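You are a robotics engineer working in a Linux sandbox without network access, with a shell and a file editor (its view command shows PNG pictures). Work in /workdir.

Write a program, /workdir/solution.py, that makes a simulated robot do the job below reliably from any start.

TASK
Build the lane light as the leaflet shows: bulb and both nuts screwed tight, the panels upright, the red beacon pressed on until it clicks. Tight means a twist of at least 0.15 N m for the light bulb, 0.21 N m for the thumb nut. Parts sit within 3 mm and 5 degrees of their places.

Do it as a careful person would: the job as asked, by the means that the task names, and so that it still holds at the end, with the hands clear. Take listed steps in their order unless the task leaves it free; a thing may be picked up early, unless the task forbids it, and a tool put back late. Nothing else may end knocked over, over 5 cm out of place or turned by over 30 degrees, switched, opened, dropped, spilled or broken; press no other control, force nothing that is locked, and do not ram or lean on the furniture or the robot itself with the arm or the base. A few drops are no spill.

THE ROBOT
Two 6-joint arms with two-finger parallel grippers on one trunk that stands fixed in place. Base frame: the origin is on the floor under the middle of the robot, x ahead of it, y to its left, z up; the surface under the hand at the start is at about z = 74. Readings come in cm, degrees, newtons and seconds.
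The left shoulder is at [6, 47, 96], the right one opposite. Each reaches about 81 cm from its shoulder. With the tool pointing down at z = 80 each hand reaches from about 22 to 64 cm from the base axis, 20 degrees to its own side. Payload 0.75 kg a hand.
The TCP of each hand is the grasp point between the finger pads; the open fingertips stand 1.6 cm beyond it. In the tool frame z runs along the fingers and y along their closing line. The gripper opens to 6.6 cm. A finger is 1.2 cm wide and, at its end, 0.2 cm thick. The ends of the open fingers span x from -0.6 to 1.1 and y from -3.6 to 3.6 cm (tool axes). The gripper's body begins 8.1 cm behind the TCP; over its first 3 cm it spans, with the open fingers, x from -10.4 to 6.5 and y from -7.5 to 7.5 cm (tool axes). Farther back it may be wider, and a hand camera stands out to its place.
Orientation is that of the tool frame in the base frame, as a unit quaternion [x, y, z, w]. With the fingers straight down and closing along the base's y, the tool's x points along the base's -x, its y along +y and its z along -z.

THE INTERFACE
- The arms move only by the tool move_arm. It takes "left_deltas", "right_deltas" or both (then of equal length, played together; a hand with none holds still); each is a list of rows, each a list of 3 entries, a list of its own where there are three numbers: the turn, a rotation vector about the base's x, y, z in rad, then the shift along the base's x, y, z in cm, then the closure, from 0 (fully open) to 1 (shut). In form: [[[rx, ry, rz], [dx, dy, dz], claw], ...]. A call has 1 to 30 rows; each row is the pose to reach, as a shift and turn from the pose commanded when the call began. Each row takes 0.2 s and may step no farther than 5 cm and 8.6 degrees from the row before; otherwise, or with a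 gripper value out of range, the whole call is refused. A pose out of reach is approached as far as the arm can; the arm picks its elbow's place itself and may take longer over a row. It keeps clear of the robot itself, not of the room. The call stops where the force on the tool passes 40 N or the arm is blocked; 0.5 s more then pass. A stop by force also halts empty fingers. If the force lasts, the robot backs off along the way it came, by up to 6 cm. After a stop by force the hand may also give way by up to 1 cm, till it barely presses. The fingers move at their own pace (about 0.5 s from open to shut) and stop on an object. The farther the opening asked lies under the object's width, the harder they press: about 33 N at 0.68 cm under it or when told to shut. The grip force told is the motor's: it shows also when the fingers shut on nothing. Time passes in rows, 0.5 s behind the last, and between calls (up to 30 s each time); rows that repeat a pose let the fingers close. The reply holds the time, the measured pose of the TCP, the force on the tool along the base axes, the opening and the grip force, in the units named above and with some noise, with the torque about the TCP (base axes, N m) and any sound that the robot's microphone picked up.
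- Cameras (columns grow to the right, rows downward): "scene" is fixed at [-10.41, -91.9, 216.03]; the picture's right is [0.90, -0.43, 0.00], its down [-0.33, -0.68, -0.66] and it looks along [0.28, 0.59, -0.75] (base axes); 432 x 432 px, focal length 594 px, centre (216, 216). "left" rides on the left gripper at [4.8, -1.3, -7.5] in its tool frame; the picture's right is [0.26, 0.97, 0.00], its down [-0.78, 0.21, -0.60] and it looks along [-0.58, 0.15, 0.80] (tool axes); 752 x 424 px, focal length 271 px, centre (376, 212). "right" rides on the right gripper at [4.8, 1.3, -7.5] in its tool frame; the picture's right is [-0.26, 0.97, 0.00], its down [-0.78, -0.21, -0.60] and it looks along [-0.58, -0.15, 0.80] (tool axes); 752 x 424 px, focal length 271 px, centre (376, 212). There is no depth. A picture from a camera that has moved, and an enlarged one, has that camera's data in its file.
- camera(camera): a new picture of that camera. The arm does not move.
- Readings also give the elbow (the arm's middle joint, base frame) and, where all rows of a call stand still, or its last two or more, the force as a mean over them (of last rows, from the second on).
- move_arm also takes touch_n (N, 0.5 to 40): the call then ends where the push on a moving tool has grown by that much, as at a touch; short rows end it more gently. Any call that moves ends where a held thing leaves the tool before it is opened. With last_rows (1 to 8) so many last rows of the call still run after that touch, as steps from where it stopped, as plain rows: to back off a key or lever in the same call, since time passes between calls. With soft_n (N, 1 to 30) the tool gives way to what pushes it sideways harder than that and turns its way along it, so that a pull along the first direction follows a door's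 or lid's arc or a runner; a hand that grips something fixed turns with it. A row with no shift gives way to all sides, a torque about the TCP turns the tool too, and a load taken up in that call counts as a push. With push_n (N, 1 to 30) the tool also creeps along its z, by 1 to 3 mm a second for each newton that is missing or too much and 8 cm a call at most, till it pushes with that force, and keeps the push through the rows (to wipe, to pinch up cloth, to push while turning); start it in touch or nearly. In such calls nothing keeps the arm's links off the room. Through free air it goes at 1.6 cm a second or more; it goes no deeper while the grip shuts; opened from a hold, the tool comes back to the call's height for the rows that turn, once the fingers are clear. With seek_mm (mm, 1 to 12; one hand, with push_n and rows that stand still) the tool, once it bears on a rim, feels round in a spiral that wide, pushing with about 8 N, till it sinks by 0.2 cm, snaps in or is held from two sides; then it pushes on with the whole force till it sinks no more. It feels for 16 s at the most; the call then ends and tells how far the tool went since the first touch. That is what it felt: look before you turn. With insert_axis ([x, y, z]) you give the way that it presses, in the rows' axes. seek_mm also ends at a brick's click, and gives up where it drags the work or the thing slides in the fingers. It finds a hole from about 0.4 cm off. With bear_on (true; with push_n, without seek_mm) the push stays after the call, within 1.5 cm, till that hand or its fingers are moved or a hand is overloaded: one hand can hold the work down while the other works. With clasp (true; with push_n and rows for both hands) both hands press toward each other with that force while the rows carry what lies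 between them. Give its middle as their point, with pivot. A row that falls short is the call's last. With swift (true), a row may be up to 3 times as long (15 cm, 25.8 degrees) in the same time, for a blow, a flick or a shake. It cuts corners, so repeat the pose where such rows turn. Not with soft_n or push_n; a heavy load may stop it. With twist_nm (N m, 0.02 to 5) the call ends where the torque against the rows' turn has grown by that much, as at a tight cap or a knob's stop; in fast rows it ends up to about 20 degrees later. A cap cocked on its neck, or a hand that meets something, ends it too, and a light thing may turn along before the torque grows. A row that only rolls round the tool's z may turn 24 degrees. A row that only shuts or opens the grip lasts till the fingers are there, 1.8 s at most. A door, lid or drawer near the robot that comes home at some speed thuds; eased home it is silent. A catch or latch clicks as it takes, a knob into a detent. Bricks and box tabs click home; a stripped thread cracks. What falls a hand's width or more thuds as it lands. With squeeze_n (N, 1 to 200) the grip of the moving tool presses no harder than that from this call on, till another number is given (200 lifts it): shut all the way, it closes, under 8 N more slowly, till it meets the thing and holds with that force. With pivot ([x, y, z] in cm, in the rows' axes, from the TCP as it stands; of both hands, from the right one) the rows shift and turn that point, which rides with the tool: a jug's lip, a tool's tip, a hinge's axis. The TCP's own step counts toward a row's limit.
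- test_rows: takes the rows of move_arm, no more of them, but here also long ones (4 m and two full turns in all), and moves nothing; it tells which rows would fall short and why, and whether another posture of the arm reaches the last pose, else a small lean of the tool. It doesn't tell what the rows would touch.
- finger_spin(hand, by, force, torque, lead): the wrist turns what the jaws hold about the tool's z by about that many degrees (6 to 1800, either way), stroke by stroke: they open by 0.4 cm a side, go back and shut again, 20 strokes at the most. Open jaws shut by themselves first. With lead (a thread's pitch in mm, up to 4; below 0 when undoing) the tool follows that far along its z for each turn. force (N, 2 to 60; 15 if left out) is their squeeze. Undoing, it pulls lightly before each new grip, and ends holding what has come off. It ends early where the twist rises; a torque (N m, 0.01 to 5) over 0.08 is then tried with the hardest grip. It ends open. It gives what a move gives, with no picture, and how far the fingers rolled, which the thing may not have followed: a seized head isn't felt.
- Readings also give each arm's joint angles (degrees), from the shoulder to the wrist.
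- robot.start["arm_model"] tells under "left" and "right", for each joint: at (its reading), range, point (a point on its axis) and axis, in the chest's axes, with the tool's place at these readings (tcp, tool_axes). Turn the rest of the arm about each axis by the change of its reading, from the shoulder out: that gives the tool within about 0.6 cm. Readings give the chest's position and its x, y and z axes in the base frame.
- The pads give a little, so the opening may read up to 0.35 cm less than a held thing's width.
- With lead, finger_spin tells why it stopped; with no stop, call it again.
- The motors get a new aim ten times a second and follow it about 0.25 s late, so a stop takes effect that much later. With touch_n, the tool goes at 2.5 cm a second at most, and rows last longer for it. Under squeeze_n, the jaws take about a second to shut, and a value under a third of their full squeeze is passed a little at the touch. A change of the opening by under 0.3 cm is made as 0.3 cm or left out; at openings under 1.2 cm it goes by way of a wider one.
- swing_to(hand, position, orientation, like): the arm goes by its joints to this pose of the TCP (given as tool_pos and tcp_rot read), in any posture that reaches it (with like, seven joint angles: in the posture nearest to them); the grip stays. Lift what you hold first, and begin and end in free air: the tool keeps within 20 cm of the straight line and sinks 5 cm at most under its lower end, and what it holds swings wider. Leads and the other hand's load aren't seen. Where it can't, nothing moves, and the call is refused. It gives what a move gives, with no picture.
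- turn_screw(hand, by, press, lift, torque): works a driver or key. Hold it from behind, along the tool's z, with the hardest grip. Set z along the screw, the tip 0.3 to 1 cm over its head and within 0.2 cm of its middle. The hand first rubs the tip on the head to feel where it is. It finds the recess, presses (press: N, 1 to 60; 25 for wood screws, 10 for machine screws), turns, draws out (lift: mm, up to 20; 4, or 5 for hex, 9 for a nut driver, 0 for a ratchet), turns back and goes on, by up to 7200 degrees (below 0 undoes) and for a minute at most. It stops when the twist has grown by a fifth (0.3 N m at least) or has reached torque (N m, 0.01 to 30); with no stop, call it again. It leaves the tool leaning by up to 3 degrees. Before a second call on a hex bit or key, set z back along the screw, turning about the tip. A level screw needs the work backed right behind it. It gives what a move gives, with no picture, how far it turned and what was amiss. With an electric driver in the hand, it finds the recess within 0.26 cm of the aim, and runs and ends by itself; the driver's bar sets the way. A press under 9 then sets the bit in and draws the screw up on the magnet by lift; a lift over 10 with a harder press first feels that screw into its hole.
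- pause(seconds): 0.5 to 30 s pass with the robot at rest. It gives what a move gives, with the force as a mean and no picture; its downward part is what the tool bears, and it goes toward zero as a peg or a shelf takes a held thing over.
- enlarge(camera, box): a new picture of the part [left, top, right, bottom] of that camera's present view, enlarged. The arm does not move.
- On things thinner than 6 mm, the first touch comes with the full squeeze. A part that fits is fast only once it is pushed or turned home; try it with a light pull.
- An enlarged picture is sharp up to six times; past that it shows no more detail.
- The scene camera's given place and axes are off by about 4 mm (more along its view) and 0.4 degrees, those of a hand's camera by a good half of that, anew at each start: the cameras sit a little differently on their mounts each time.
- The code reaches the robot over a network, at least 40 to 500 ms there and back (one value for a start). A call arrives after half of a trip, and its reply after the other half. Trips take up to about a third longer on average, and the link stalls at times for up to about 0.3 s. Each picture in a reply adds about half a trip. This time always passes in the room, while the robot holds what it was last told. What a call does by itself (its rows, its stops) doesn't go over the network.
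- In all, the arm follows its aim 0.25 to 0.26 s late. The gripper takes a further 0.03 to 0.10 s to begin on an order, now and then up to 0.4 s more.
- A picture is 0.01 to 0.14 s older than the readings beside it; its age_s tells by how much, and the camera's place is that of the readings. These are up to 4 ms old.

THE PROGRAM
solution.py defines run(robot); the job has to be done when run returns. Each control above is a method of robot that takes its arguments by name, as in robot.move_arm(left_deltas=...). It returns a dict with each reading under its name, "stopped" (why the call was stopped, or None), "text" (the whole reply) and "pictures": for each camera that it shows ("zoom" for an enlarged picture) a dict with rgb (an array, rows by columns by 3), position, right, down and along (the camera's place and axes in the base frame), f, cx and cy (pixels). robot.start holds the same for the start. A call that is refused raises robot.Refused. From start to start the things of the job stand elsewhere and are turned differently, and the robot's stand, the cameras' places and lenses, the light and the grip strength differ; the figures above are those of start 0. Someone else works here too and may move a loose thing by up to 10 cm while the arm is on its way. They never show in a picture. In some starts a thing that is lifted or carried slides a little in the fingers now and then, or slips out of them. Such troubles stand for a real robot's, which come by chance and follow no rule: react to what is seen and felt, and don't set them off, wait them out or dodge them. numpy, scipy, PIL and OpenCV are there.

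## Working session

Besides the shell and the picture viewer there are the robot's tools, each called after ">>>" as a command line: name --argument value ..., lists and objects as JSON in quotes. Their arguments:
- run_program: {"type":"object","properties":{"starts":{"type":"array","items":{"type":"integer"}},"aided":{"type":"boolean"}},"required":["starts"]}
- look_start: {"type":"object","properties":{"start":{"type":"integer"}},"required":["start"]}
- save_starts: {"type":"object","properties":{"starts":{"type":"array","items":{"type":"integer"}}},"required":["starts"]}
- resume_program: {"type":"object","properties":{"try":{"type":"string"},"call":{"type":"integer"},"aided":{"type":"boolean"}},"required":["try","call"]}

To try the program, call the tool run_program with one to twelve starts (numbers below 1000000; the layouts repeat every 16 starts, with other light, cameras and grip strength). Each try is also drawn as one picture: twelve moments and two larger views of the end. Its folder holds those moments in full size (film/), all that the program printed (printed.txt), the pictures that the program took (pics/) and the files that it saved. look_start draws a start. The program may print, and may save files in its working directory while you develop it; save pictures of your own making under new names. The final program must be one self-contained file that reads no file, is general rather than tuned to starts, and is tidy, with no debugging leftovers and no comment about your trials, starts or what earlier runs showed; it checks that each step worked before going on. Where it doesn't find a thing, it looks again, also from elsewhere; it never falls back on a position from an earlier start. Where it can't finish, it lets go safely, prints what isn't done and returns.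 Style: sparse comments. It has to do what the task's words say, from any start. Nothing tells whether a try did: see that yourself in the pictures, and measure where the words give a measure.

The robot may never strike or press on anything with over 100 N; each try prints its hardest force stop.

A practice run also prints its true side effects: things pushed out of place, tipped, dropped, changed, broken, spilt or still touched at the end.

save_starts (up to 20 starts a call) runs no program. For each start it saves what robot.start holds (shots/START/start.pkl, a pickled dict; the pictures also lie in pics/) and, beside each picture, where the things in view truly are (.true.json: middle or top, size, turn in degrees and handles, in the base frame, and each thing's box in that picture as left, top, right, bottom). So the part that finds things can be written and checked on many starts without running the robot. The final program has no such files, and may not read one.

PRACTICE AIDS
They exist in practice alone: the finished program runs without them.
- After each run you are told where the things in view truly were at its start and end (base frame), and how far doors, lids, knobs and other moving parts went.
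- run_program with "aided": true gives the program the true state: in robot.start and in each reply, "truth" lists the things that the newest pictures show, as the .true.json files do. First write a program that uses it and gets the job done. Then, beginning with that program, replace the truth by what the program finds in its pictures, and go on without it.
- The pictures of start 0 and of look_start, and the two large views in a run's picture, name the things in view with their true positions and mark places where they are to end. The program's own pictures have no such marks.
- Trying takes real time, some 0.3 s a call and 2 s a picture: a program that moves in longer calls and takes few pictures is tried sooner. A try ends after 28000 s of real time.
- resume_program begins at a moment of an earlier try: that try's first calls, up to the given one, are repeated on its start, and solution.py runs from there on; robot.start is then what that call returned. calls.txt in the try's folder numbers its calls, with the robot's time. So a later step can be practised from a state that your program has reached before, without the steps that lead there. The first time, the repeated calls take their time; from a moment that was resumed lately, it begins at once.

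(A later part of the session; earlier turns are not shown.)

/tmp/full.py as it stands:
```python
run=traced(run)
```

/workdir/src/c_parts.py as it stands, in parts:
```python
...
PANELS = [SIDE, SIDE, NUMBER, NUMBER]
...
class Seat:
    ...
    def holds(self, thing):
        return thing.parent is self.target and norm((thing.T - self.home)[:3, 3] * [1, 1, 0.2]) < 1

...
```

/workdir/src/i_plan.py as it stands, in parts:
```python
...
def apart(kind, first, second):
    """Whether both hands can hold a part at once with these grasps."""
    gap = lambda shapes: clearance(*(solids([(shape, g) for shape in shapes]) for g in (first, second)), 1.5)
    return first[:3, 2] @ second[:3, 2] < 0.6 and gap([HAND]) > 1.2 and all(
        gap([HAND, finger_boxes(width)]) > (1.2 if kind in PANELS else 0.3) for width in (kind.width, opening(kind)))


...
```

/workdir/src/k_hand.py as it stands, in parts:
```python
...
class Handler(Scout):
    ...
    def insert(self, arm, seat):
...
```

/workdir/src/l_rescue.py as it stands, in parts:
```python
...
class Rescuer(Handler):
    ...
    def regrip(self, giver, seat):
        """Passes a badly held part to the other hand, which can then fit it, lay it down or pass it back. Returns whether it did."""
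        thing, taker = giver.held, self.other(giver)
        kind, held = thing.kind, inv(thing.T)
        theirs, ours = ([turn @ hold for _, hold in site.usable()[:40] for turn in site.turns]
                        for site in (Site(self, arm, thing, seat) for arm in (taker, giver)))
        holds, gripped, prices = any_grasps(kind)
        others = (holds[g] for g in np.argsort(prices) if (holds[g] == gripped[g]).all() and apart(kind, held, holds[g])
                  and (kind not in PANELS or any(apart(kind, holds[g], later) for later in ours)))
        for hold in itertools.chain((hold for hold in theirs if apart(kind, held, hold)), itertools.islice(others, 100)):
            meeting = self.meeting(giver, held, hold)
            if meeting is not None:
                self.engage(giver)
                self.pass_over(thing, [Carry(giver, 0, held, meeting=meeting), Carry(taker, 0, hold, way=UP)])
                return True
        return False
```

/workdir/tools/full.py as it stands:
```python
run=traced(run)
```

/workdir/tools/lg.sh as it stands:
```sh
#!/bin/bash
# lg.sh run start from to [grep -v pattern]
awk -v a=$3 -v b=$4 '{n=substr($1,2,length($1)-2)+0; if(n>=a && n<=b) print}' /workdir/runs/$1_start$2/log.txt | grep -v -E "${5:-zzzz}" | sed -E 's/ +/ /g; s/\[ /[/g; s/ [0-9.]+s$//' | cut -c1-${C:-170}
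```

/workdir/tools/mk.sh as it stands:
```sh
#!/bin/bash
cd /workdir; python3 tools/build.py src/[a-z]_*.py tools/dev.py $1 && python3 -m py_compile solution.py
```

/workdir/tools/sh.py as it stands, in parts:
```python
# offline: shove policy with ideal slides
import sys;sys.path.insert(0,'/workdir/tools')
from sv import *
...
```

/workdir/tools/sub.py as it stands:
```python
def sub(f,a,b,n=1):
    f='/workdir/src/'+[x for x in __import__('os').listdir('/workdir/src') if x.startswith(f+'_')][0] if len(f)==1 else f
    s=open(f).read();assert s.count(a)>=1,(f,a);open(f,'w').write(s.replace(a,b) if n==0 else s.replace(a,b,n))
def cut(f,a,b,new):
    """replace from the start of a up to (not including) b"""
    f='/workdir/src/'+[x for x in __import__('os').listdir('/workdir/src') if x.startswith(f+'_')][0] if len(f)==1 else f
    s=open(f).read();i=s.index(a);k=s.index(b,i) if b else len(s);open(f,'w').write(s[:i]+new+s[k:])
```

```bash
cd /workdir && python3 - <<'E'
import sys; sys.path.insert(0,'/workdir/tools')
from sub import *
sub('l',"""        others = (holds[g] for g in np.argsort(prices) if (holds[g] == gripped[g]).all() and apart(kind, held, holds[g])
""","""        order = np.argsort(prices + 2 * (kind not in PANELS) * holds[:, 2, 2])
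        others = (holds[g] for g in order if (holds[g] == gripped[g]).all() and apart(kind, held, holds[g])
""")
E
tools/mk.sh tools/full.py; cat tools/dev.py; cat tools/rp.py; df -h /workdir | tail -1; du -sh runs
```

```text
# ---- development only: tracing, overlays, checkpoints
import pickle, time, os, sys
np.set_printoptions(precision=2, suppress=True, linewidth=200)
class Tap:
    def __init__(s, robot):
        s._r = robot; s.start = robot.start; s.Refused = robot.Refused; s.n = 0; s.log = []; s.time = 0; s.truth = {}
    def __getattr__(s, name):
        if name.startswith('_'): raise AttributeError(name)
        def call(**k):
            r = getattr(s._r, name)(**k); s.n += 1; s.time = r.get('time', s.time)
            s.log.append((s.n, name, k, {a: b for a, b in r.items() if a != 'pictures'}))
            t = r.get('text', '')
            extra = [l for l in t.split('\n') if l and not l.startswith(('left', 'right', 'time', 'chest', 'stop'))]
            if name not in ('camera', 'enlarge') and (r.get('stopped') or extra): LOG('   !!', (r.get('stopped') or '').split(';')[0].replace('stopped in ',''), extra)
            return r
        return call
TAP = None; LINES = []
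def LOG(*a):
    LINES.append(f'[{TAP.n if TAP else 0}] ' + ' '.join(f'{x:.2f}' if isinstance(x, float) else str(x) for x in a))
def SAY(*a):
    LOG(*a); print(LINES[-1])
def six(d): return np.r_[d[:3], deg(d[3:])]
def overlay(pic, shape, T, others, im=None):
    if im is None: im = np.clip(pic.rgb * 1.25, 0, 255).astype(np.uint8).copy()
    e = Edges(pic, shape, T, others)
    if len(e.points) > 3:
        e.search(T, 3); r, w, _ = e.misfit(T, 1)
        for uv, a, b in zip(e.uv, r, w):
            cv2.circle(im, tuple(((uv - .5) * 16).astype(int).tolist()), 16, (0, 255, 0) if abs(a) < 1.3 and b > .02 else (255, 0, 0), -1, cv2.LINE_AA, 4)
    return im
_shoot, _match, _measure, _find = Sight.shoot, Sight.match, Sight.measure, Sight.find
def shoot(self, eye, *a, **k):
    p = _shoot(self, eye, *a, **k)
    if p is not None: p.n = TAP.n; p.im = None; p.name = eye.name
    return p
def state(self):
    return dict(P=self.belief.P.astype(np.float32), arms=[(a.q, a.errors, a.gap, a.eye.T, a.eye.gains) for a in self.arms], scene=(self.scene.T, self.scene.gains),
                things=[(t.known, t.fitted, None if t.parent is None else self.belief.members.index(t.parent), t.T) for t in self.things])
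STATES = {}
def measure(self, eye, picture, thing):
    if picture is None: return _measure(self, eye, picture, thing)
    STATES.setdefault(picture.n, state(self))
    before = relative(eye, thing)[0]; t = time.process_time()
    f = _measure(self, eye, picture, thing)
    LOG('    see', eye.name, thing.kind.name, 'ok' if f.good else 'NO', f'{f.count}/{f.shown}', six(twice(eye.pose[:3, :3]) @ between(before, f.T)), f'{time.process_time() - t:.1f}s')
    picture.im = overlay(picture, thing.kind.shape, f.T, self.blockers(eye, thing), picture.im)
    cv2.imwrite(f'v{picture.n:04d}_{eye.name}.jpg', picture.im[..., ::-1], [1, 85])
    return f
def find(self, eye, picture, thing, *a, **k):
    STATES.setdefault(picture.n, state(self)); t = time.process_time(); n = TAP.n
    ok = _find(self, eye, picture, thing, *a, **k)
    LOG('  find', eye.name, thing.kind.name, ok, f'{TAP.n - n} pics {time.process_time() - t:.1f}s', thing.pose[:3, 3] if ok else '', yaw_of(thing.pose) if ok else '')
    return ok
Sight.shoot, Sight.measure, Sight.find = shoot, measure, find
def CHECK(j, name, **extra):
    st = state(j); st['P'] = j.belief.P
    st['more'] = [(a.command, a.claw, a.eye.mount, None if a.held is None else j.things.index(a.held), a in j.parked) for a in j.arms]
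    st['bench'] = j.bench; st['extra'] = extra
    st['attrs'] = {k: v for k, v in vars(j).items() if k.startswith('m_')}
    start = {k: v for k, v in TAP.start.items() if k != 'pictures'}
    start['pictures'] = TAP.start['pictures']; st['start'] = start; st['n'] = TAP.n
    pickle.dump(st, open(f'ck_{name}.pkl', 'wb')); SAY('CHECK', name, f't={TAP.time:.0f}')
def RESUME(robot, path):
    st = pickle.load(open('/workdir/runs/' + path, 'rb')); now = robot.start
    robot.start = st['start']; robot.n = st['n']; j = Job(robot); j.belief.P = st['P']; j.bench = st['bench']
    for a, (q, e, gap, T, g), (sl, cl, rd, held, parked) in zip(j.arms, st['arms'], st['more']):
        a.q, a.errors, a.gap, a.eye.T, a.eye.gains, a.command, a.claw, a.eye.mount = q, e, gap, T, g, sl, cl, rd; a.absorb(0)
        if np.abs(sl - q).max() > 9: a.command = a.holding(q) + sl
        a.held = None if held is None else j.things[held]
        if parked: j.parked.add(a)
    j.scene.T, j.scene.gains = st['scene']
    for t, (k, f, p, T) in zip(j.things, st['things']): t.known, t.fitted, t.parent, t.T = k, f, None if p is None else j.belief.members[p], T
    vars(j).update(st['attrs'])
    return j, st['extra']
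_straight, _settle, _grip, _send = Arm.straight, Arm.settle, Arm.grip, Arm.send
def straight(self, goal, *a, **k):
    r = _straight(self, goal, *a, **k); LOG('  straight', self.name, six(between(goal, self.pose)), 'F', self.force); return r
def settle(self, goal, point, *a, **k):
    n = TAP.n; e = lambda: six(between(goal @ pose(point), self.pose @ pose(point))); b = e()
    r = _settle(self, goal, point, *a, **k); LOG('  settle', self.name, r, TAP.n - n, b, '->', e()); return r
def grip(self, *a, **k):
    _grip(self, *a, **k); LOG('  grip', self.name, a, 'gap', self.gap, TAP.log[-1][3][self.name + '_grip_force'])
Arm.straight, Arm.settle, Arm.grip = straight, settle, grip
def SHOT(j, eye, points=None, pad=2.):
    return j.shoot(eye, points, pad)
def SHOW(c): return ' + '.join('NONE' if k.arm is None else f"{k.arm.name[0]}{deg(np.arccos(-k.grasp[2,2])):.0f}({k.cost:.1f})"+(f">{k.seat.at()[:2,3].round()}" if k is not c[-1] and k.seat else '') for k in c)
def WRAP(cls,name,show=lambda s,a,r:r):
    f=getattr(cls,name)
    def g(self,*a,**k):
        r=f(self,*a,**k);LOG(' ',name,show(self,a,r));return r
    setattr(cls,name,g)
WRAP(Handler,'watch',lambda s,a,r:f'{r:.2f} {six(between(a[1].at(),a[0].held.pose))[:3]} lean {deg(a[0].held.pose[:2,2])}')
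WRAP(Handler,'sink',lambda s,a,r:f'to {a[2]:.2f} got {r:.2f} F {a[0].force}')
WRAP(Handler,'pick',lambda s,a,r:f'{a[0].kind.name} in hand {six(between(inv(a[1].grasp),a[0].T))}')
WRAP(Scout,'travel',lambda s,a,r:f'{a[0].name} {a[0].pose[:3,3]} miss {six(between(a[1],a[0].pose))}')
WRAP(Arm,'edge',lambda s,a,r:six(between(a[0]@pose(a[1]),s.pose@pose(a[1]))))
WRAP(Arm,'shake',lambda s,a,r:a)
WRAP(Handler,'height',lambda s,a,r:f'{r:.2f} {REL(s,a[1])}')
WRAP(Planner,'plan',lambda s,a,r:f'{a[0].kind.name} {a[1].at()[:2,3]} rest {a[1].rest} {SHOW(r[0])} {len(r[1])}')
WRAP(Handler,'arc',lambda s,a,r:f'{r[0].name} tilt {lean_of(r[1]@pose(R=DOWN)):.0f} {r[2:]}')
WRAP(Handler,'check',lambda s,a,r:f'{a[1].kind.name} {REL(s,a[1],a[2].target)}')
def send(self,commands,**k):
    r=_send(self,commands,**k)
    if 'twist_nm' in k or self.claw==1 and not self.held and len(commands)<5 or len(commands)==2 and self.held: LOG('   send',self.name,len(commands),'F',self.force,'T',self.torque,'gap',self.gap,self.pose[:3,3],deg(self.pose[:2,2]))
    return r
Arm.send=send
_print=print
def print(*a):
    if not str(a[0]).startswith('['): LOG('PRINT',*a);a=(f'[{TAP.n}]',)+tuple(str(x)[:110] for x in a)
    _print(*a)
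_fit_next=Job.fit_next
def fit_next(self,kind,thread):
    LOG('STEP',kind.name,f't={TAP.time:.0f}')
    try: _fit_next(self,kind,thread)
    finally: open('log.txt', 'w').write('\n'.join(LINES) + '\n')
Job.fit_next=fit_next
def traced(body):
    def run(robot):
        global TAP
        TAP = Tap(robot); t = time.time()
        try: body(TAP)
        except Exception:
            import traceback; SAY(traceback.format_exc()[-900:])
        finally:
            LOG('end: sim', TAP.time, 'real', time.time() - t, 'cpu', time.process_time())
            open('log.txt', 'w').write('\n'.join(LINES) + '\n')
            pickle.dump((TAP.log, STATES, {k: v for k, v in robot.start.items()}), open('log.pkl', 'wb'))
    return run
def REL(j,t,target=None):
    T=inv((target or j.lamp).pose)@t.pose
    return np.r_[T[:3,3],deg(T[:2,2])]
def TXT(r): return [l for l in r["text"].split("\n") if l and not l.startswith(("left","right","time","chest","stopped"))]
WRAP(Rescuer,'salvage',lambda s,a,r:'none' if not r.arm else f"{r.arm.name} {r.cost:.1f} at {r.grasp[:3,3]} z {r.grasp[:3,2]} way {r.way}")
def TRUE(t):
    c=apply(t.pose,t.kind.shape.middle)
    tr=[x for l in TAP.log[-2:] for x in l[3].get('truth') or () if t.kind.name in x['name']]
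    tr=min(tr,key=lambda x:norm(x['centre']-c)) if tr else None
    return f"{t.kind.name} {c} lean {lean_of(t.pose):.0f}"+(f" TRUE {tr['centre']} tilt {tr['tilt']}" if tr else '')
WRAP(Job,'relocate',lambda s,a,r:'FOUND '+TRUE(a[0]))
WRAP(Rescuer,'examine',lambda s,a,r:f'{TRUE(a[0].held)} grip at {inv(a[0].held.T)[:3,3]} z {a[0].held.T[2,:3]}')
WRAP(Rescuer,'pass_over',lambda s,a,r:f'{TRUE(a[0])} by {a[0].parent.name} at {inv(a[0].T)[:3,3]} z {a[0].T[2,:3]}')
WRAP(Rescuer,'regrip')
WRAP(Job,'put_aside')
WRAP(Rescuer,'shove',lambda s,a,r:TRUE(a[0]))
import sys,pickle,json,glob,os,time
sys.path.insert(0,'/workdir/src')
exec('from '+sorted(os.path.basename(f)[:-3] for f in glob.glob('/workdir/src/?_*.py'))[-1]+' import *')
np.set_printoptions(precision=2,suppress=True,linewidth=200)
def six(d): return np.r_[d[:3], deg(d[3:])]
def sheet(ims,cols,name='/tmp/m.png',sc=1):
    h=max(i.shape[0] for i in ims);w=max(i.shape[1] for i in ims)
    M=np.zeros((h*((len(ims)+cols-1)//cols),w*cols,3),np.uint8)
    for n,i in enumerate(ims): M[n//cols*h:n//cols*h+i.shape[0],n%cols*w:n%cols*w+i.shape[1]]=i
    if sc!=1: M=cv2.resize(M,None,fx=sc,fy=sc,interpolation=cv2.INTER_AREA)
    cv2.imwrite(name,M[...,::-1])
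def overlay(pic, shape, T, others=(), im=None):
    if im is None: im = np.clip(pic.rgb * 1.25, 0, 255).astype(np.uint8).copy()
    e = Edges(pic, shape, T, others)
    if len(e.points) > 3:
        e.search(T, 3); r, w, _ = e.misfit(T, 1)
        for uv, a, b in zip(e.uv, r, w):
            cv2.circle(im, tuple(((uv - .5) * 16).astype(int).tolist()), 16, (0, 255, 0) if abs(a) < 1.3 and b > .02 else (255, 0, 0), -1, cv2.LINE_AA, 4)
    return im
def wire(pic,bodies,im,col=(255,255,0)):
    for shape,T in bodies:
        for m,h in zip(shape.middles,shape.halves):
            C=np.array(list(itertools.product((-1,1),repeat=3)));P=apply(T,m+h*C)
            if P[:,2].min()<2: continue
            uv=pic.pixel(P)
            for i in range(8):
                for k in range(i):
                    if (C[i]!=C[k]).sum()==1: cv2.line(im,tuple(uv[i].astype(int).tolist()),tuple(uv[k].astype(int).tolist()),col,1,cv2.LINE_AA)
    return im
class Run:
    def __init__(s,name):
        s.d=glob.glob('/workdir/runs/'+name.replace('/','*_start'))[-1]
        s.log,s.states,s.start=pickle.load(open(s.d+'/log.pkl','rb'))
        fs=sorted((f for f in glob.glob(s.d+'/pics/*.png') if not os.path.basename(f).startswith('000_')),key=lambda f:int(os.path.basename(f).split('_')[0]))
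        ns=[l[0] for l in s.log if l[1] in('camera','enlarge')]
        assert len(fs)>=len(ns),(len(fs),len(ns))
        s.files=dict(zip(ns,fs[len(fs)-len(ns):]));s.calls={l[0]:l for l in s.log}
    def origin(s):
        class F: start=s.start if 'arm_model' in s.start and len(s.start.get('pictures',()))==3 else pickle.load(open(glob.glob(s.d+'/ck_*.pkl')[0],'rb'))['start']
        return F
    def data(s,n):
        f=s.files[n];p={k:np.array(v) for k,v in json.load(open(f[:-3]+'json')).items()};p['rgb']=cv2.imread(f)[...,::-1].copy();return p
    def at(s,n):
        j=Job(s.origin());st=s.states[max(k for k in s.states if k<=n)]
        N=len(st['P']);j.belief.P=st['P'].astype(float) if N==len(j.belief.P) else np.pad(st['P'].astype(float),(0,len(j.belief.P)-N))
        for a,(q,e,gap,T,g) in zip(j.arms,st['arms']): a.q,a.errors,a.gap,a.eye.T,a.eye.gains=q,e,gap,T,g;a.absorb(0)
        j.scene.T,j.scene.gains=st['scene']
        for t,(k,f,p,T) in zip(j.things,st['things']): t.known,t.fitted,t.parent,t.T=k,f,None if p is None else j.belief.members[p],T
        eye={'scene':j.scene,'left':j.arms[0].eye,'right':j.arms[1].eye}[s.calls[n][2]['camera']]
        return j,eye,Picture(s.data(n),eye.gains)
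/dev/vda        252G  8.4G   73G  11% /
6.9G	runs
```

>>> run_program --starts '[56,57,58,59,60,61,62,63,64,65,66,67]'

```text
start 56: the program ran to its end; ended at 1846 s after 849 calls; force stops 0; side effects: none; picture: runs/038_start56/film.png
truly, at the start (base frame, cm): side panel middle [35.8, 38.6, 79.9], turned -105.0 degrees; number panel middle [44.4, 36.2, 79.9], turned -105.0 degrees; side panel middle [40.1, 37.4, 79.9], turned -105.0 degrees; number panel middle [48.8, 35.0, 79.9], turned -105.0 degrees; lamp roof middle [51.6, -14.2, 75.2], turned 88.0 degrees; light bulb middle [38.8, -14.8, 75.9], turned -104.0 degrees; thumb nut middle [35.8, -24.3, 74.7], turned -47.0 degrees; thumb nut middle [32.3, 0.6, 74.7], turned -73.0 degrees; red beacon middle [34.1, -38.6, 76.4], turned -52.0 degrees; bulb holder middle [28.0, -10.0, 75.0], turned -90.0 degrees; panel rack middle [42.5, 36.7, 75.0], turned -105.0 degrees; leaflet middle [72.6, 7.1, 87.3], turned -89.0 degrees
truly, at the end (base frame, cm): side panel middle [41.1, 0.6, 82.4], turned -180.0 degrees; number panel middle [35.6, 8.9, 82.4], turned -90.0 degrees; lamp roof middle [41.1, 9.1, 89.2], turned 90.0 degrees; thumb nut middle [46.5, 0.5, 89.3], turned 5.0 degrees; thumb nut middle [35.5, 17.5, 89.3], turned -75.0 degrees; red beacon middle [41.1, 9.1, 91.1], turned 84.0 degrees; panel rack middle [42.5, 36.7, 75.0], turned -105.0 degrees; bulb holder middle [28.0, -10.0, 75.0], turned -90.0 degrees
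[849] The lane light is built.

start 57: the program ran to its end; ended at 2132 s after 1003 calls; force stops 0; side effects: none; picture: runs/038_start57/film.png
truly, at the start (base frame, cm): side panel middle [43.6, 42.3, 79.9], turned -121.0 degrees; number panel middle [51.3, 37.7, 79.9], turned -121.0 degrees; side panel middle [47.4, 40.0, 79.9], turned -121.0 degrees; number panel middle [55.2, 35.4, 79.9], turned -121.0 degrees; lamp roof middle [53.7, -11.8, 75.2], turned -72.0 degrees; light bulb middle [31.4, -12.4, 75.9], turned -95.0 degrees; thumb nut middle [32.5, -22.8, 74.7], turned -52.0 degrees; thumb nut middle [34.4, 12.1, 74.7], turned -28.0 degrees; red beacon middle [40.0, -19.5, 76.4], turned 97.0 degrees; bulb holder middle [38.0, -5.0, 75.0], turned -90.0 degrees; panel rack middle [49.6, 38.7, 75.0], turned -121.0 degrees
truly, at the end (base frame, cm): side panel middle [51.0, 5.7, 82.4], turned 0.0 degrees; number panel middle [45.6, 14.0, 82.4], turned 90.0 degrees; lamp roof middle [51.0, 13.9, 89.2], turned -90.0 degrees; thumb nut middle [56.5, 5.5, 89.3], turned -48.0 degrees; thumb nut middle [45.5, 22.5, 89.3], turned 6.0 degrees; red beacon middle [51.0, 13.9, 91.1], turned 112.0 degrees; panel rack middle [49.6, 38.7, 75.0], turned -121.0 degrees
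[374] setback: the roof is not where it was
[1003] The lane light is built.

start 58: the program ran to its end; ended at 1701 s after 932 calls; force stops 0; side effects: none; picture: runs/038_start58/film.png
truly, at the start (base frame, cm): side panel middle [48.8, 34.4, 79.9], turned -97.0 degrees; number panel middle [57.7, 33.4, 79.9], turned -97.0 degrees; side panel middle [53.2, 33.9, 79.9], turned -97.0 degrees; number panel middle [62.2, 32.8, 79.9], turned -97.0 degrees; lamp roof middle [52.7, -10.3, 75.2], turned -80.0 degrees; light bulb middle [37.8, -19.7, 75.9], turned -178.0 degrees; thumb nut middle [37.4, 7.2, 74.7], turned 4.0 degrees; thumb nut middle [24.9, -8.6, 74.7], turned -74.0 degrees; red beacon middle [56.7, -29.4, 76.4], turned -31.0 degrees; bulb holder middle [33.0, -5.0, 75.0], turned -90.0 degrees; panel rack middle [55.7, 33.6, 75.0], turned -97.0 degrees
truly, at the end (base frame, cm): side panel middle [46.1, 5.6, 82.4], turned 0.0 degrees; number panel middle [40.7, 14.1, 82.4], turned -90.0 degrees; lamp roof middle [46.1, 14.1, 89.2], turned -90.0 degrees; thumb nut middle [40.5, 22.5, 89.3], turned 73.0 degrees; thumb nut middle [51.5, 5.5, 89.3], turned -9.0 degrees; red beacon middle [46.1, 14.1, 91.1], turned 60.0 degrees; panel rack middle [55.7, 33.6, 75.0], turned -97.0 degrees
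[932] The lane light is built.

start 59: the program ran to its end; ended at 1937 s after 972 calls; force stops 0; side effects: none; picture: runs/038_start59/film.png
truly, at the start (base frame, cm): side panel middle [42.7, 23.8, 79.9], turned -69.0 degrees; number panel middle [51.1, 27.0, 79.9], turned -69.0 degrees; side panel middle [46.9, 25.4, 79.9], turned -69.0 degrees; number panel middle [55.3, 28.6, 79.9], turned -69.0 degrees; lamp roof middle [59.5, -38.0, 75.2], turned -32.0 degrees; light bulb middle [35.7, -3.1, 75.9], turned 156.0 degrees; thumb nut middle [54.7, -17.2, 74.7], turned -29.0 degrees; thumb nut middle [32.0, -24.2, 74.7], turned 84.0 degrees; red beacon middle [39.7, -28.0, 76.4], turned 179.0 degrees; bulb holder middle [38.0, -20.0, 75.0], turned -90.0 degrees; panel rack middle [49.2, 26.3, 75.0], turned -69.0 degrees
truly, at the end (base frame, cm): side panel middle [51.1, -9.2, 82.4], turned -180.0 degrees; side panel middle [51.1, 7.2, 82.4], turned 0.0 degrees; number panel middle [45.8, -1.1, 82.4], turned -90.0 degrees; lamp roof middle [51.0, -1.0, 89.2], turned 90.0 degrees; thumb nut middle [45.5, 7.5, 89.3], turned -49.0 degrees; thumb nut middle [56.5, -9.5, 89.3], turned 153.0 degrees; red beacon middle [51.0, -1.0, 91.1], turned 124.0 degrees; bulb holder middle [38.0, -20.0, 75.0], turned -90.0 degrees; panel rack middle [49.2, 26.3, 75.0], turned -69.0 degrees
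[388] setback: the number panel has turned in the fingers
[972] The lane light is built.

start 60: the program ran to its end; ended at 2053 s after 923 calls; force stops 0; side effects: none; picture: runs/038_start60/film.png
truly, at the start (base frame, cm): side panel middle [48.4, 36.9, 79.9], turned -90.0 degrees; number panel middle [57.4, 36.8, 79.9], turned -90.0 degrees; side panel middle [52.9, 36.8, 79.9], turned -90.0 degrees; number panel middle [61.9, 36.8, 79.9], turned -90.0 degrees; lamp roof middle [48.3, -7.0, 75.2], turned 179.0 degrees; light bulb middle [34.7, 6.1, 75.9], turned -178.0 degrees; thumb nut middle [36.8, 19.9, 74.7], turned -159.0 degrees; thumb nut middle [32.3, -16.9, 74.7], turned 21.0 degrees; red beacon middle [46.5, -29.0, 76.4], turned 130.0 degrees; bulb holder middle [33.0, -5.0, 75.0], turned -90.0 degrees
truly, at the end (base frame, cm): side panel middle [46.0, 5.6, 82.4], turned 0.0 degrees; number panel middle [40.6, 13.9, 82.4], turned -90.0 degrees; lamp roof middle [46.1, 13.9, 89.2], turned 90.0 degrees; thumb nut middle [40.5, 22.5, 89.3], turned 25.0 degrees; thumb nut middle [51.5, 5.5, 89.3], turned -93.0 degrees; red beacon middle [46.1, 13.9, 91.1], turned -126.0 degrees; bulb holder middle [33.0, -5.0, 75.0], turned -90.0 degrees; panel rack middle [55.3, 36.8, 75.0], turned -90.0 degrees
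[464] setback: the thumb nut is not where it was
[923] The lane light is built.

start 61: the program ran to its end; ended at 1917 s after 844 calls; force stops 0; side effects: none; picture: runs/038_start61/film.png
truly, at the start (base frame, cm): side panel middle [40.8, 25.1, 79.9], turned -73.0 degrees; number panel middle [49.4, 27.7, 79.9], turned -73.0 degrees; side panel middle [45.1, 26.4, 79.9], turned -73.0 degrees; number panel middle [53.7, 29.0, 79.9], turned -73.0 degrees; lamp roof middle [48.9, -20.3, 75.2], turned -78.0 degrees; light bulb middle [30.5, 9.1, 75.9], turned 146.0 degrees; thumb nut middle [23.9, -25.9, 74.7], turned 112.0 degrees; thumb nut middle [25.0, -33.3, 74.7], turned 106.0 degrees; red beacon middle [33.8, -30.7, 76.4], turned -69.0 degrees; panel rack middle [47.5, 27.2, 75.0], turned -73.0 degrees; bulb holder middle [28.0, -15.0, 75.0], turned -90.0 degrees; leaflet middle [71.6, 15.4, 87.3], turned -94.0 degrees
truly, at the end (base frame, cm): side panel middle [41.0, 12.3, 82.4], turned 0.0 degrees; side panel middle [41.1, -4.3, 82.4], turned 0.0 degrees; number panel middle [35.7, 3.9, 82.4], turned -90.0 degrees; lamp roof middle [41.1, 4.1, 89.2], turned -90.0 degrees; thumb nut middle [35.5, 12.5, 89.3], turned -69.0 degrees; thumb nut middle [46.5, -4.5, 89.3], turned -124.0 degrees; red beacon middle [41.1, 4.1, 91.1], turned -128.0 degrees; bulb holder middle [28.0, -15.0, 75.0], turned -90.0 degrees; panel rack middle [47.5, 27.2, 75.0], turned -73.0 degrees
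[844] The lane light is built.

start 62: the program ran to its end; ended at 1890 s after 905 calls; force stops 0; side effects: none; picture: runs/038_start62/film.png
truly, at the start (base frame, cm): side panel middle [41.2, 35.4, 79.9], turned -78.0 degrees; number panel middle [50.0, 37.3, 79.9], turned -78.0 degrees; side panel middle [45.6, 36.3, 79.9], turned -78.0 degrees; number panel middle [54.4, 38.2, 79.9], turned -78.0 degrees; lamp roof middle [52.6, -11.6, 75.2], turned 49.0 degrees; light bulb middle [31.4, 30.1, 75.9], turned 82.0 degrees; thumb nut middle [34.0, -32.3, 74.7], turned -18.0 degrees; thumb nut middle [34.4, -21.7, 74.7], turned -87.0 degrees; red beacon middle [40.8, -33.0, 76.4], turned -116.0 degrees; bulb holder middle [33.0, -5.0, 75.0], turned -90.0 degrees; panel rack middle [48.0, 36.8, 75.0], turned -78.0 degrees
truly, at the end (base frame, cm): side panel middle [46.0, 5.6, 82.4], turned 0.0 degrees; number panel middle [40.7, 14.0, 82.5], turned -90.0 degrees; lamp roof middle [46.0, 14.0, 89.2], turned 90.0 degrees; thumb nut middle [40.5, 22.5, 89.3], turned 39.0 degrees; thumb nut middle [51.5, 5.5, 89.3], turned 1.0 degrees; red beacon middle [46.0, 14.0, 91.1], turned 18.0 degrees; panel rack middle [48.0, 36.8, 75.0], turned -78.0 degrees
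[359] setback: the roof is not where it was
[383] setback: no free way for the arm
[905] The lane light is built.

start 63: the program ran to its end; ended at 1919 s after 923 calls; force stops 0; side effects: none; picture: runs/038_start63/film.png
truly, at the start (base frame, cm): side panel middle [44.0, 38.8, 79.9], turned -61.0 degrees; number panel middle [51.9, 43.2, 79.9], turned -61.0 degrees; side panel middle [48.0, 41.0, 79.9], turned -61.0 degrees; number panel middle [55.9, 45.3, 79.9], turned -61.0 degrees; lamp roof middle [66.8, -16.5, 75.2], turned 83.0 degrees; light bulb middle [65.2, 10.5, 75.9], turned 26.0 degrees; thumb nut middle [46.0, 5.1, 74.7], turned -148.0 degrees; thumb nut middle [33.7, -30.2, 74.7], turned -79.0 degrees; red beacon middle [46.7, -21.1, 76.4], turned -143.0 degrees; bulb holder middle [38.0, 0.0, 75.0], turned -90.0 degrees
truly, at the end (base frame, cm): side panel middle [51.0, 10.7, 82.4], turned 0.0 degrees; number panel middle [45.6, 19.1, 82.4], turned -90.0 degrees; lamp roof middle [50.9, 19.0, 89.2], turned 90.0 degrees; thumb nut middle [45.5, 27.5, 89.3], turned -96.0 degrees; thumb nut middle [56.5, 10.5, 89.3], turned -8.0 degrees; red beacon middle [50.9, 19.0, 91.1], turned -53.0 degrees; panel rack middle [50.2, 42.2, 75.0], turned -61.0 degrees
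[446] setback: the thumb nut is not where it was
[923] The lane light is built.

start 64: the program ran to its end; ended at 1743 s after 863 calls; force stops 0; side effects: none; picture: runs/038_start64/film.png
truly, at the start (base frame, cm): side panel middle [34.2, 38.8, 79.9], turned -53.0 degrees; number panel middle [41.4, 44.1, 79.9], turned -53.0 degrees; side panel middle [37.8, 41.5, 79.9], turned -53.0 degrees; number panel middle [45.0, 46.8, 79.9], turned -53.0 degrees; lamp roof middle [56.2, -8.2, 75.2], turned 134.0 degrees; light bulb middle [58.8, 18.2, 75.9], turned -13.0 degrees; thumb nut middle [39.4, -7.3, 74.7], turned 132.0 degrees; thumb nut middle [32.7, 27.3, 74.7], turned 72.0 degrees; red beacon middle [47.1, -25.9, 76.4], turned 114.0 degrees; bulb holder middle [33.0, 0.0, 75.0], turned -90.0 degrees; panel rack middle [39.8, 42.9, 75.0], turned -53.0 degrees
truly, at the end (base frame, cm): side panel middle [46.1, 10.7, 82.4], turned 0.0 degrees; number panel middle [40.7, 18.9, 82.4], turned -90.0 degrees; lamp roof middle [46.1, 18.9, 89.2], turned -90.0 degrees; thumb nut middle [51.5, 10.5, 89.3], turned 126.0 degrees; thumb nut middle [40.5, 27.5, 89.3], turned -176.0 degrees; red beacon middle [46.1, 18.9, 91.1], turned -156.0 degrees; panel rack middle [39.8, 42.9, 75.0], turned -53.0 degrees; bulb holder middle [33.0, 0.0, 75.0], turned -90.0 degrees
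[863] The lane light is built.

start 65: the program ran to its end; ended at 2211 s after 1008 calls; force stops 0; side effects: none; picture: runs/038_start65/film.png
truly, at the start (base frame, cm): side panel middle [51.3, 37.1, 79.9], turned -75.0 degrees; number panel middle [60.0, 39.5, 79.9], turned -75.0 degrees; side panel middle [55.7, 38.3, 79.9], turned -75.0 degrees; number panel middle [64.3, 40.6, 79.9], turned -75.0 degrees; lamp roof middle [65.1, -14.9, 75.2], turned -35.0 degrees; light bulb middle [62.0, 20.6, 75.9], turned -65.0 degrees; thumb nut middle [34.4, 12.4, 74.7], turned 171.0 degrees; thumb nut middle [41.1, 3.8, 74.7], turned -94.0 degrees; red beacon middle [46.7, -16.5, 76.4], turned -39.0 degrees; bulb holder middle [38.0, -5.0, 75.0], turned -90.0 degrees
truly, at the end (base frame, cm): side panel middle [51.1, 5.6, 82.4], turned 0.0 degrees; number panel middle [45.7, 13.9, 82.4], turned -90.0 degrees; lamp roof middle [51.0, 14.0, 89.2], turned 90.0 degrees; thumb nut middle [45.5, 22.5, 89.3], turned -145.0 degrees; thumb nut middle [56.5, 5.5, 89.3], turned 114.0 degrees; red beacon middle [51.0, 14.0, 91.1], turned 19.0 degrees; panel rack middle [58.1, 38.9, 75.0], turned -75.0 degrees
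[393] setback: the roof slipped out of the fingers
[516] setback: the roof slipped out of the fingers
[1008] The lane light is built.

start 66: the program ran to its end; ended at 2044 s after 1073 calls; force stops 0; side effects: none; picture: runs/038_start66/film.png
truly, at the start (base frame, cm): side panel middle [53.4, 29.4, 79.9], turned -55.0 degrees; number panel middle [60.8, 34.6, 79.9], turned -55.0 degrees; side panel middle [57.1, 32.0, 79.9], turned -55.0 degrees; number panel middle [64.5, 37.1, 79.9], turned -55.0 degrees; lamp roof middle [53.9, -19.7, 75.2], turned 178.0 degrees; light bulb middle [30.2, -3.7, 75.9], turned -150.0 degrees; thumb nut middle [38.4, 1.1, 74.7], turned -171.0 degrees; thumb nut middle [32.5, -20.1, 74.7], turned -26.0 degrees; red beacon middle [50.6, -36.3, 76.4], turned -171.0 degrees; bulb holder middle [38.0, -10.0, 75.0], turned -90.0 degrees; panel rack middle [59.1, 33.4, 75.0], turned -55.0 degrees
truly, at the end (base frame, cm): number panel middle [45.7, 8.9, 82.4], turned -90.0 degrees; side panel middle [51.1, 0.6, 82.4], turned 0.0 degrees; lamp roof middle [51.0, 8.9, 89.2], turned -90.0 degrees; thumb nut middle [45.5, 17.5, 89.3], turned -65.0 degrees; thumb nut middle [56.5, 0.5, 89.3], turned 12.0 degrees; red beacon middle [51.0, 8.9, 91.1], turned -68.0 degrees; panel rack middle [59.1, 33.4, 75.0], turned -55.0 degrees
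[42] setback: the bulb slipped out of the fingers
[393] setback: the roof slipped out of the fingers
[463] setback: the thumb nut slipped out of the fingers
[1073] The lane light is built.

start 67: the program ran to its end; ended at 1410 s after 788 calls; force stops 0; side effects: none; picture: runs/038_start67/film.png
truly, at the start (base frame, cm): side panel middle [46.9, 25.7, 79.9], turned -113.0 degrees; number panel middle [55.2, 22.2, 79.9], turned -113.0 degrees; side panel middle [51.1, 23.9, 79.9], turned -113.0 degrees; number panel middle [59.4, 20.4, 79.9], turned -113.0 degrees; lamp roof middle [65.7, -32.9, 75.2], turned 90.0 degrees; light bulb middle [31.5, 1.1, 75.9], turned -161.0 degrees; thumb nut middle [35.0, -12.4, 74.7], turned 23.0 degrees; thumb nut middle [51.7, -39.4, 74.7], turned 82.0 degrees; red beacon middle [35.6, -34.9, 76.4], turned 12.0 degrees; bulb holder middle [33.0, -25.0, 75.0], turned -90.0 degrees; panel rack middle [53.4, 22.9, 75.0], turned -113.0 degrees
truly, at the end (base frame, cm): side panel middle [46.1, -14.2, 82.4], turned -180.0 degrees; number panel middle [40.7, -6.1, 82.4], turned -90.0 degrees; lamp roof middle [46.1, -6.0, 89.2], turned 90.0 degrees; thumb nut middle [40.5, 2.5, 89.3], turned 46.0 degrees; thumb nut middle [51.5, -14.5, 89.3], turned 74.0 degrees; red beacon middle [46.1, -6.0, 91.1], turned -19.0 degrees; panel rack middle [53.4, 22.9, 75.0], turned -113.0 degrees; bulb holder middle [33.0, -25.0, 75.0], turned -90.0 degrees
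[788] The lane light is built.
```

View /workdir/runs/038_start59/film.png

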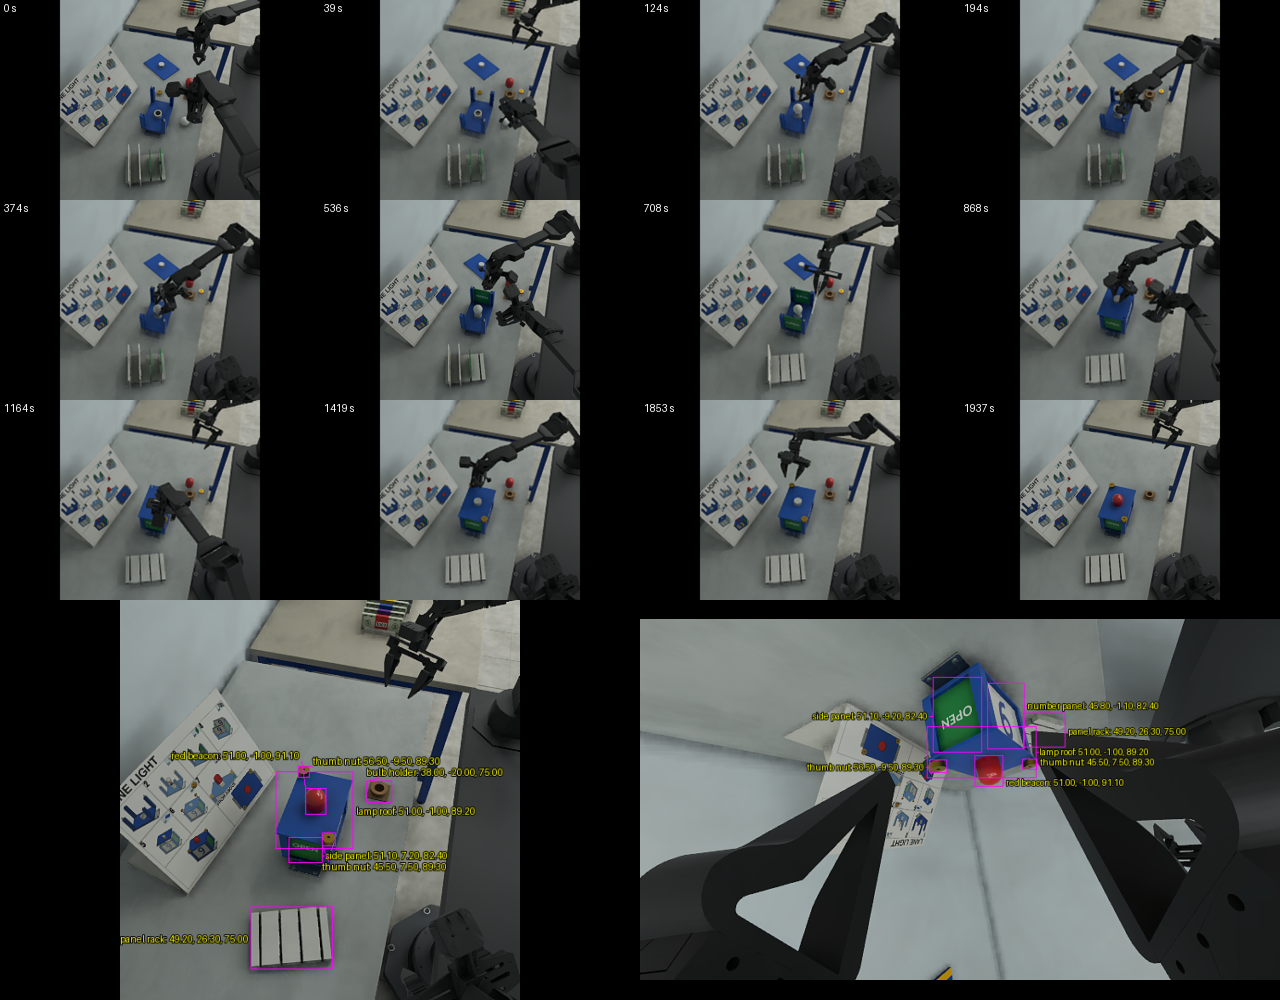

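```bash
cd /workdir && cp -r src old/src_038; C=170 tools/lg.sh 038 59 350 420 "edge"
```

```text
[350] settle left None 1 [-0.07 0.2 0.24 0.34 0.04 0.18] -> [0.04 0. -0.05 0.03 -0.29 -0.22]
[351] send left 3 F [-2.1 0.6 1.4] T [0.01 -0.05 0.03] gap 0.32 [49.66 31.79 84.02] [17.83 -42.95]
[351] grip left (0,) gap 0.32 33.00
[352] straight left [-0.17 -0.08 -0.22 -0.27 0.22 -0.19] F [1.3 0.3 -3. ]
[353] see left number panel ok 68/68 [-0.01 0.05 -0.47 1.03 -0.45 -0.01]
[353] pick number panel in hand [-0.07 0.01 -0.1 0.41 -0.39 0.64]
[354] travel left [56.89 3.95 100.85] miss [-0.2 -0.39 0.24 -1.17 -1.27 1.14]
[355] see left base ok 33/35 [-0.03 -0.09 0.12 -0.15 -0. -0.05]
[356] travel right [49.04 -14.59 95.3 ] miss [0.09 0.13 -0.08 0.23 -0.01 0.17]
[357] see right base ok 163/172 [0.05 -0.02 0.07 0.05 -0.04 -0.14]
[358] see left number panel ok 51/54 [0.01 0.05 -0.47 -0.34 -0.06 -0.05]
[358] see left base ok 33/34 [0.03 -0.01 0.08 -0.05 -0.02 0.01]
[359] see right base ok 126/136 [-0.01 -0.01 0.01 0.01 -0.02 -0.05]
[359] see right number panel ok 99/100 [-0.05 0.2 0.31 -0.64 0.34 -0.85]
[360] see scene base ok 97/114 [-0.02 0.07 0.12 -0.01 -0.01 0. ]
[360] see scene number panel NO 6/6 [0.03 0.04 0.02 0.03 0.16 0.07]
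[360] watch 0.20 [0.08 -0.28 14.49] lean [-0.89 1.22]
[361] send left 2 F [-4.9 2.1 -0.9] T [-0.03 0.01 0.06] gap 0.32 [57. 4.06 98.23] [-0.09 -46.33]
[361] straight left [-0.03 -0.03 -0.18 0.07 0.41 -0.06] F [-4.9 2.1 -0.9]
[362] see left number panel ok 66/67 [0. 0.07 -0.86 3.9 -0.14 0.02]
[362] see left base ok 52/55 [-0.07 -0.05 0.05 -0.07 0.04 -0.08]
[363] see right base ok 123/136 [-0.01 -0.01 0.01 -0. -0.03 -0.03]
[363] see right number panel ok 128/131 [-0.15 -0.17 -0.04 -0.56 0.95 -0.4 ]
[364] see scene base ok 70/88 [-0.01 0.06 0.1 -0.01 -0.01 0.01]
[364] see scene number panel NO 11/11 [0.04 0.07 0.02 0.05 0.07 0.09]
[364] watch 0.16 [-0.2 -0.15 11.76] lean [1.24 0.32]
[370] settle left None 6 [-0.2 -0.15 0.36 -0.38 1.17 -0.34] -> [-0.01 0.1 -0.19 0.17 0.02 0.16]
[371] see left number panel ok 63/66 [0.01 0.1 -0.94 5.57 -0.08 0.06]
[371] see left base ok 55/60 [-0.01 0.09 -0.09 0.13 -0. -0.06]
[372] see right base ok 119/129 [-0.01 -0.01 0.01 -0. -0.04 -0.02]
[372] see right number panel ok 131/133 [0.04 0.02 0.15 -0.22 0.1 -0.02]
[373] see scene base ok 77/93 [-0.02 0.07 0.11 -0.01 -0.01 0.01]
[373] see scene number panel ok 28/28 [0.04 0.05 0.01 0.04 0.02 0.1 ]
[373] watch 0.13 [0.05 0.09 11.41] lean [0.11 -0. ]
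[374] straight left [0.09 0.06 0.1 -0.59 0.01 0.59] F [3.7 -1.1 3.9]
[375] straight left [0.03 0.01 0.55 -0.38 -0.39 0.14] F [-5.9 2.7 0.2]
[376] send left 2 F [2.7 -0.7 4.7] T [-0.33 0.01 -0.05] gap 0.32 [57.08 4.28 96.83] [1.4 -46.29]
[376] straight left [0.08 0.1 0.16 -0.44 -0.45 0.37] F [2.7 -0.7 4.7]
[377] send left 2 F [-3.9 2.2 1.4] T [-0.25 -0.09 0.1 ] gap 0.32 [57.13 4.21 96.73] [1.52 -46.39]
[377] straight left [0.13 0.04 0.65 -0.6 -0.84 0.23] F [-3.9 2.2 1.4]
[378] send left 2 F [1.2 1.3 2.4] T [-0.19 0.07 -0.09] gap 0.32 [57.1 4.22 96.72] [1.4 -46.41]
[378] straight left [0.1 0.04 0.98 -0.64 -0.79 0.12] F [1.2 1.3 2.4]
[378] sink to 9.70 got 10.34 F [1.2 1.3 2.4]
[379] shake (1.0,)
[379] sink to 9.70 got 9.31 F [3.3 -0.7 1.7]
[380] see left number panel ok 67/68 [-0. -0. -0.32 -2.81 -0.1 -0.03]
[380] see left base ok 44/59 [-0.03 -0.01 0.06 -0.04 0.02 -0.06]
[381] see right base ok 110/123 [-0.01 -0.01 0.01 0.01 -0.03 -0.02]
[381] see right number panel ok 129/137 [0.09 -1.38 0.85 -9.19 -0.35 -0.04]
[382] see scene base ok 86/96 [-0.02 0.06 0.1 -0.01 -0. 0.01]
[382] see scene number panel ok 39/43 [0.05 0.06 -0.02 0.06 -0. 0.17]
[382] watch 0.12 [0.44 -1.25 10.15] lean [-0.65 9.33]
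[383] straight left [-0.34 0.15 -0.18 -0.08 -0.21 0.12] F [-3.8 2.1 -2.1]
[384] travel right [51.37 -16.04 95.29] miss [-0.03 -0.14 -0.09 0.03 -0.04 -0.47]
[385] see right base ok 152/160 [0.13 -0.04 0.09 0.06 -0.11 -0.19]
[386] see left number panel ok 60/63 [0.01 0.14 -1.02 5.53 -0.11 0.08]
[386] see left base ok 69/72 [0.21 0.35 0.05 0.22 -0.04 0.14]
[387] see right base ok 133/141 [0.04 -0.03 0.03 0.03 0.01 -0.17]
[387] see right number panel ok 117/120 [0.1 -0.54 -0.04 -0.19 -0.18 0.61]
[388] see scene base ok 42/49 [-0.01 0.01 0.03 -0.01 -0. -0. ]
[388] see scene number panel NO 7/7 [-0.01 -0.02 -0.01 -0.01 -0.02 -0.01]
[388] watch 0.16 [-0.34 -0.53 12.3 ] lean [-0.35 0.12]
[388] PRINT setback: the number panel has turned in the fingers
[389] straight right [-0.09 0.2 0.1 0.06 0.18 -0.21] F [4.6 2. -1.4]
[390] straight left [-0.26 -0.02 0.16 0.24 -0.15 -0.21] F [9.4 -5.9 0. ]
[390] STEP number panel t=673
[391] travel right [38.71 -32.94 101.72] miss [0.11 -0.23 0.01 -0.1 -0.27 -0.11]
[392] travel left [42.11 10.47 103.54] miss [0.02 0.11 -0.04 -0.03 -0.12 0.14]
[394] travel right [41.57 -3.84 109.13] miss [0.06 -0.06 -0. 0.06 0.24 0.19]
[395] see right number panel ok 98/100 [0.11 0.46 -0.64 -1.05 -0.03 0.69]
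[396] straight right [-0.02 0.04 0.05 0.27 -0.4 0.15] F [-3.3 -3.1 -0.9]
[397] see right number panel ok 101/104 [-0.06 -0.09 0.16 0.43 0.18 0.13]
[397] settle right None 0 [-0.04 -0.15 0.26 -0.14 -0.58 0.02] -> [-0.04 -0.15 0.26 -0.14 -0.58 0.02]
[398] straight right [0.05 -0.04 0.1 0.04 -0.43 -0.31] F [-3.6 -3.5 0. ]
[399] see right number panel ok 83/84 [-0.03 0.01 -0.01 0.08 -0. 0.05]
[400] straight right [-0. -0.02 0.06 0.32 0.27 -0.31] F [-4.2 -3.4 -1.2]
[401] settle right None 1 [-0.01 -0.21 0.23 0.32 0.27 -0.31] -> [0.03 0.03 0.17 0.22 0.17 0.18]
[402] send right 3 F [-4.7 -3.5 0.4] T [0.14 0. -0.03] gap 0.32 [42.16 2.28 104.15] [2.72 43.12]
[402] grip right (0,) gap 0.32 33.10
[403] send left 2 F [0. 0.6 -2.7] T [-0.02 0. 0.03] gap 0.32 [42.12 10.48 103.56] [3.68 -43.43]
[404] grip left (2.6,) gap 2.60 0.00
[405] straight left [-0.12 -0.13 0.37 -0.07 -0.33 -0.47] F [0.2 -0.9 -1.4]
[406] travel left [24.44 34.2 108.48] miss [0.07 0.08 0.16 0.06 0.57 -0.18]
[407] see right number panel ok 65/66 [-0. -0.05 -0.01 -0.77 -0.65 0.12]
[407] pick number panel in hand [-0.21 -0.01 0.06 -0.27 -0.14 -0.6 ]
[407] pass_over number panel [42.48 4.81 99.46] lean 8 by right at [2.96 0.11 9.89] z [-0.81 -0. -0.59]
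[407] regrip True
[408] travel right [56.98 -4.22 100.67] miss [0.01 -0.02 -0.18 -0.07 -0.09 -0.06]
[409] see right base ok 34/37 [0.01 0. 0.08 0.05 -0.02 0.02]
[410] travel left [40.31 11.66 97.91] miss [-0.06 -0.15 0.29 -0.13 -0.11 -0.25]
[411] see left base ok 238/254 [0.08 0.02 0.01 -0.05 -0. 0.12]
[412] see right number panel ok 67/68 [0. -0.04 -0.29 -1.6 -0.04 -0.06]
[412] see right base ok 35/36 [0.01 -0.02 0.04 0.01 -0.02 0.02]
[413] see left base ok 126/143 [0.01 -0.01 -0.01 -0.01 -0.01 0.01]
[413] see left number panel ok 116/123 [-0.01 -0.25 0.27 -0.55 0.41 0.24]
[414] see scene base ok 145/160 [-0.02 0.06 0.09 0. 0.02 0.01]
[414] see scene number panel ok 71/77 [-0. 0.04 0.04 -0.17 0.41 -0.29]
[414] watch 0.07 [-0.02 -0.28 14.01] lean [0.76 0.97]
[415] send right 2 F [10.7 4.8 0.1] T [-0.09 0. 0.06] gap 0.32 [57.01 -4.14 98.59] [0.17 46.83]
[415] straight right [0.09 0.01 0.02 -0.32 -0.19 0.2 ] F [10.7 4.8 0.1]
[416] see right number panel ok 68/68 [-0.01 -0.01 -0.36 -0.83 -0.04 0.01]
[416] see right base ok 40/41 [0.01 0. 0.1 0.06 0. -0. ]
[417] see left base ok 129/143 [0.01 0. -0. -0.02 -0.01 0.01]
[417] see left number panel ok 136/142 [0.08 -0.06 0.03 0.01 0.06 -0.01]
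[418] see scene base ok 144/155 [-0.02 0.06 0.09 0. 0.02 0.01]
[418] see scene number panel ok 129/134 [-0.01 0.04 0.02 -0.11 0.05 -0.09]
[418] watch 0.06 [0.12 -0.07 12.02] lean [-0.05 0.38]
[419] settle right None 1 [0.12 -0.07 0.62 -0.43 -0.13 0.11] -> [-0.06 -0.02 -0.11 -0.2 0.21 -0.29]
[420] see right number panel ok 68/68 [-0.01 -0.01 -0.39 -0.68 -0.02 0.02]
[420] see right base ok 41/44 [-0.03 -0.01 0.04 0.01 0.04 0.04]
```

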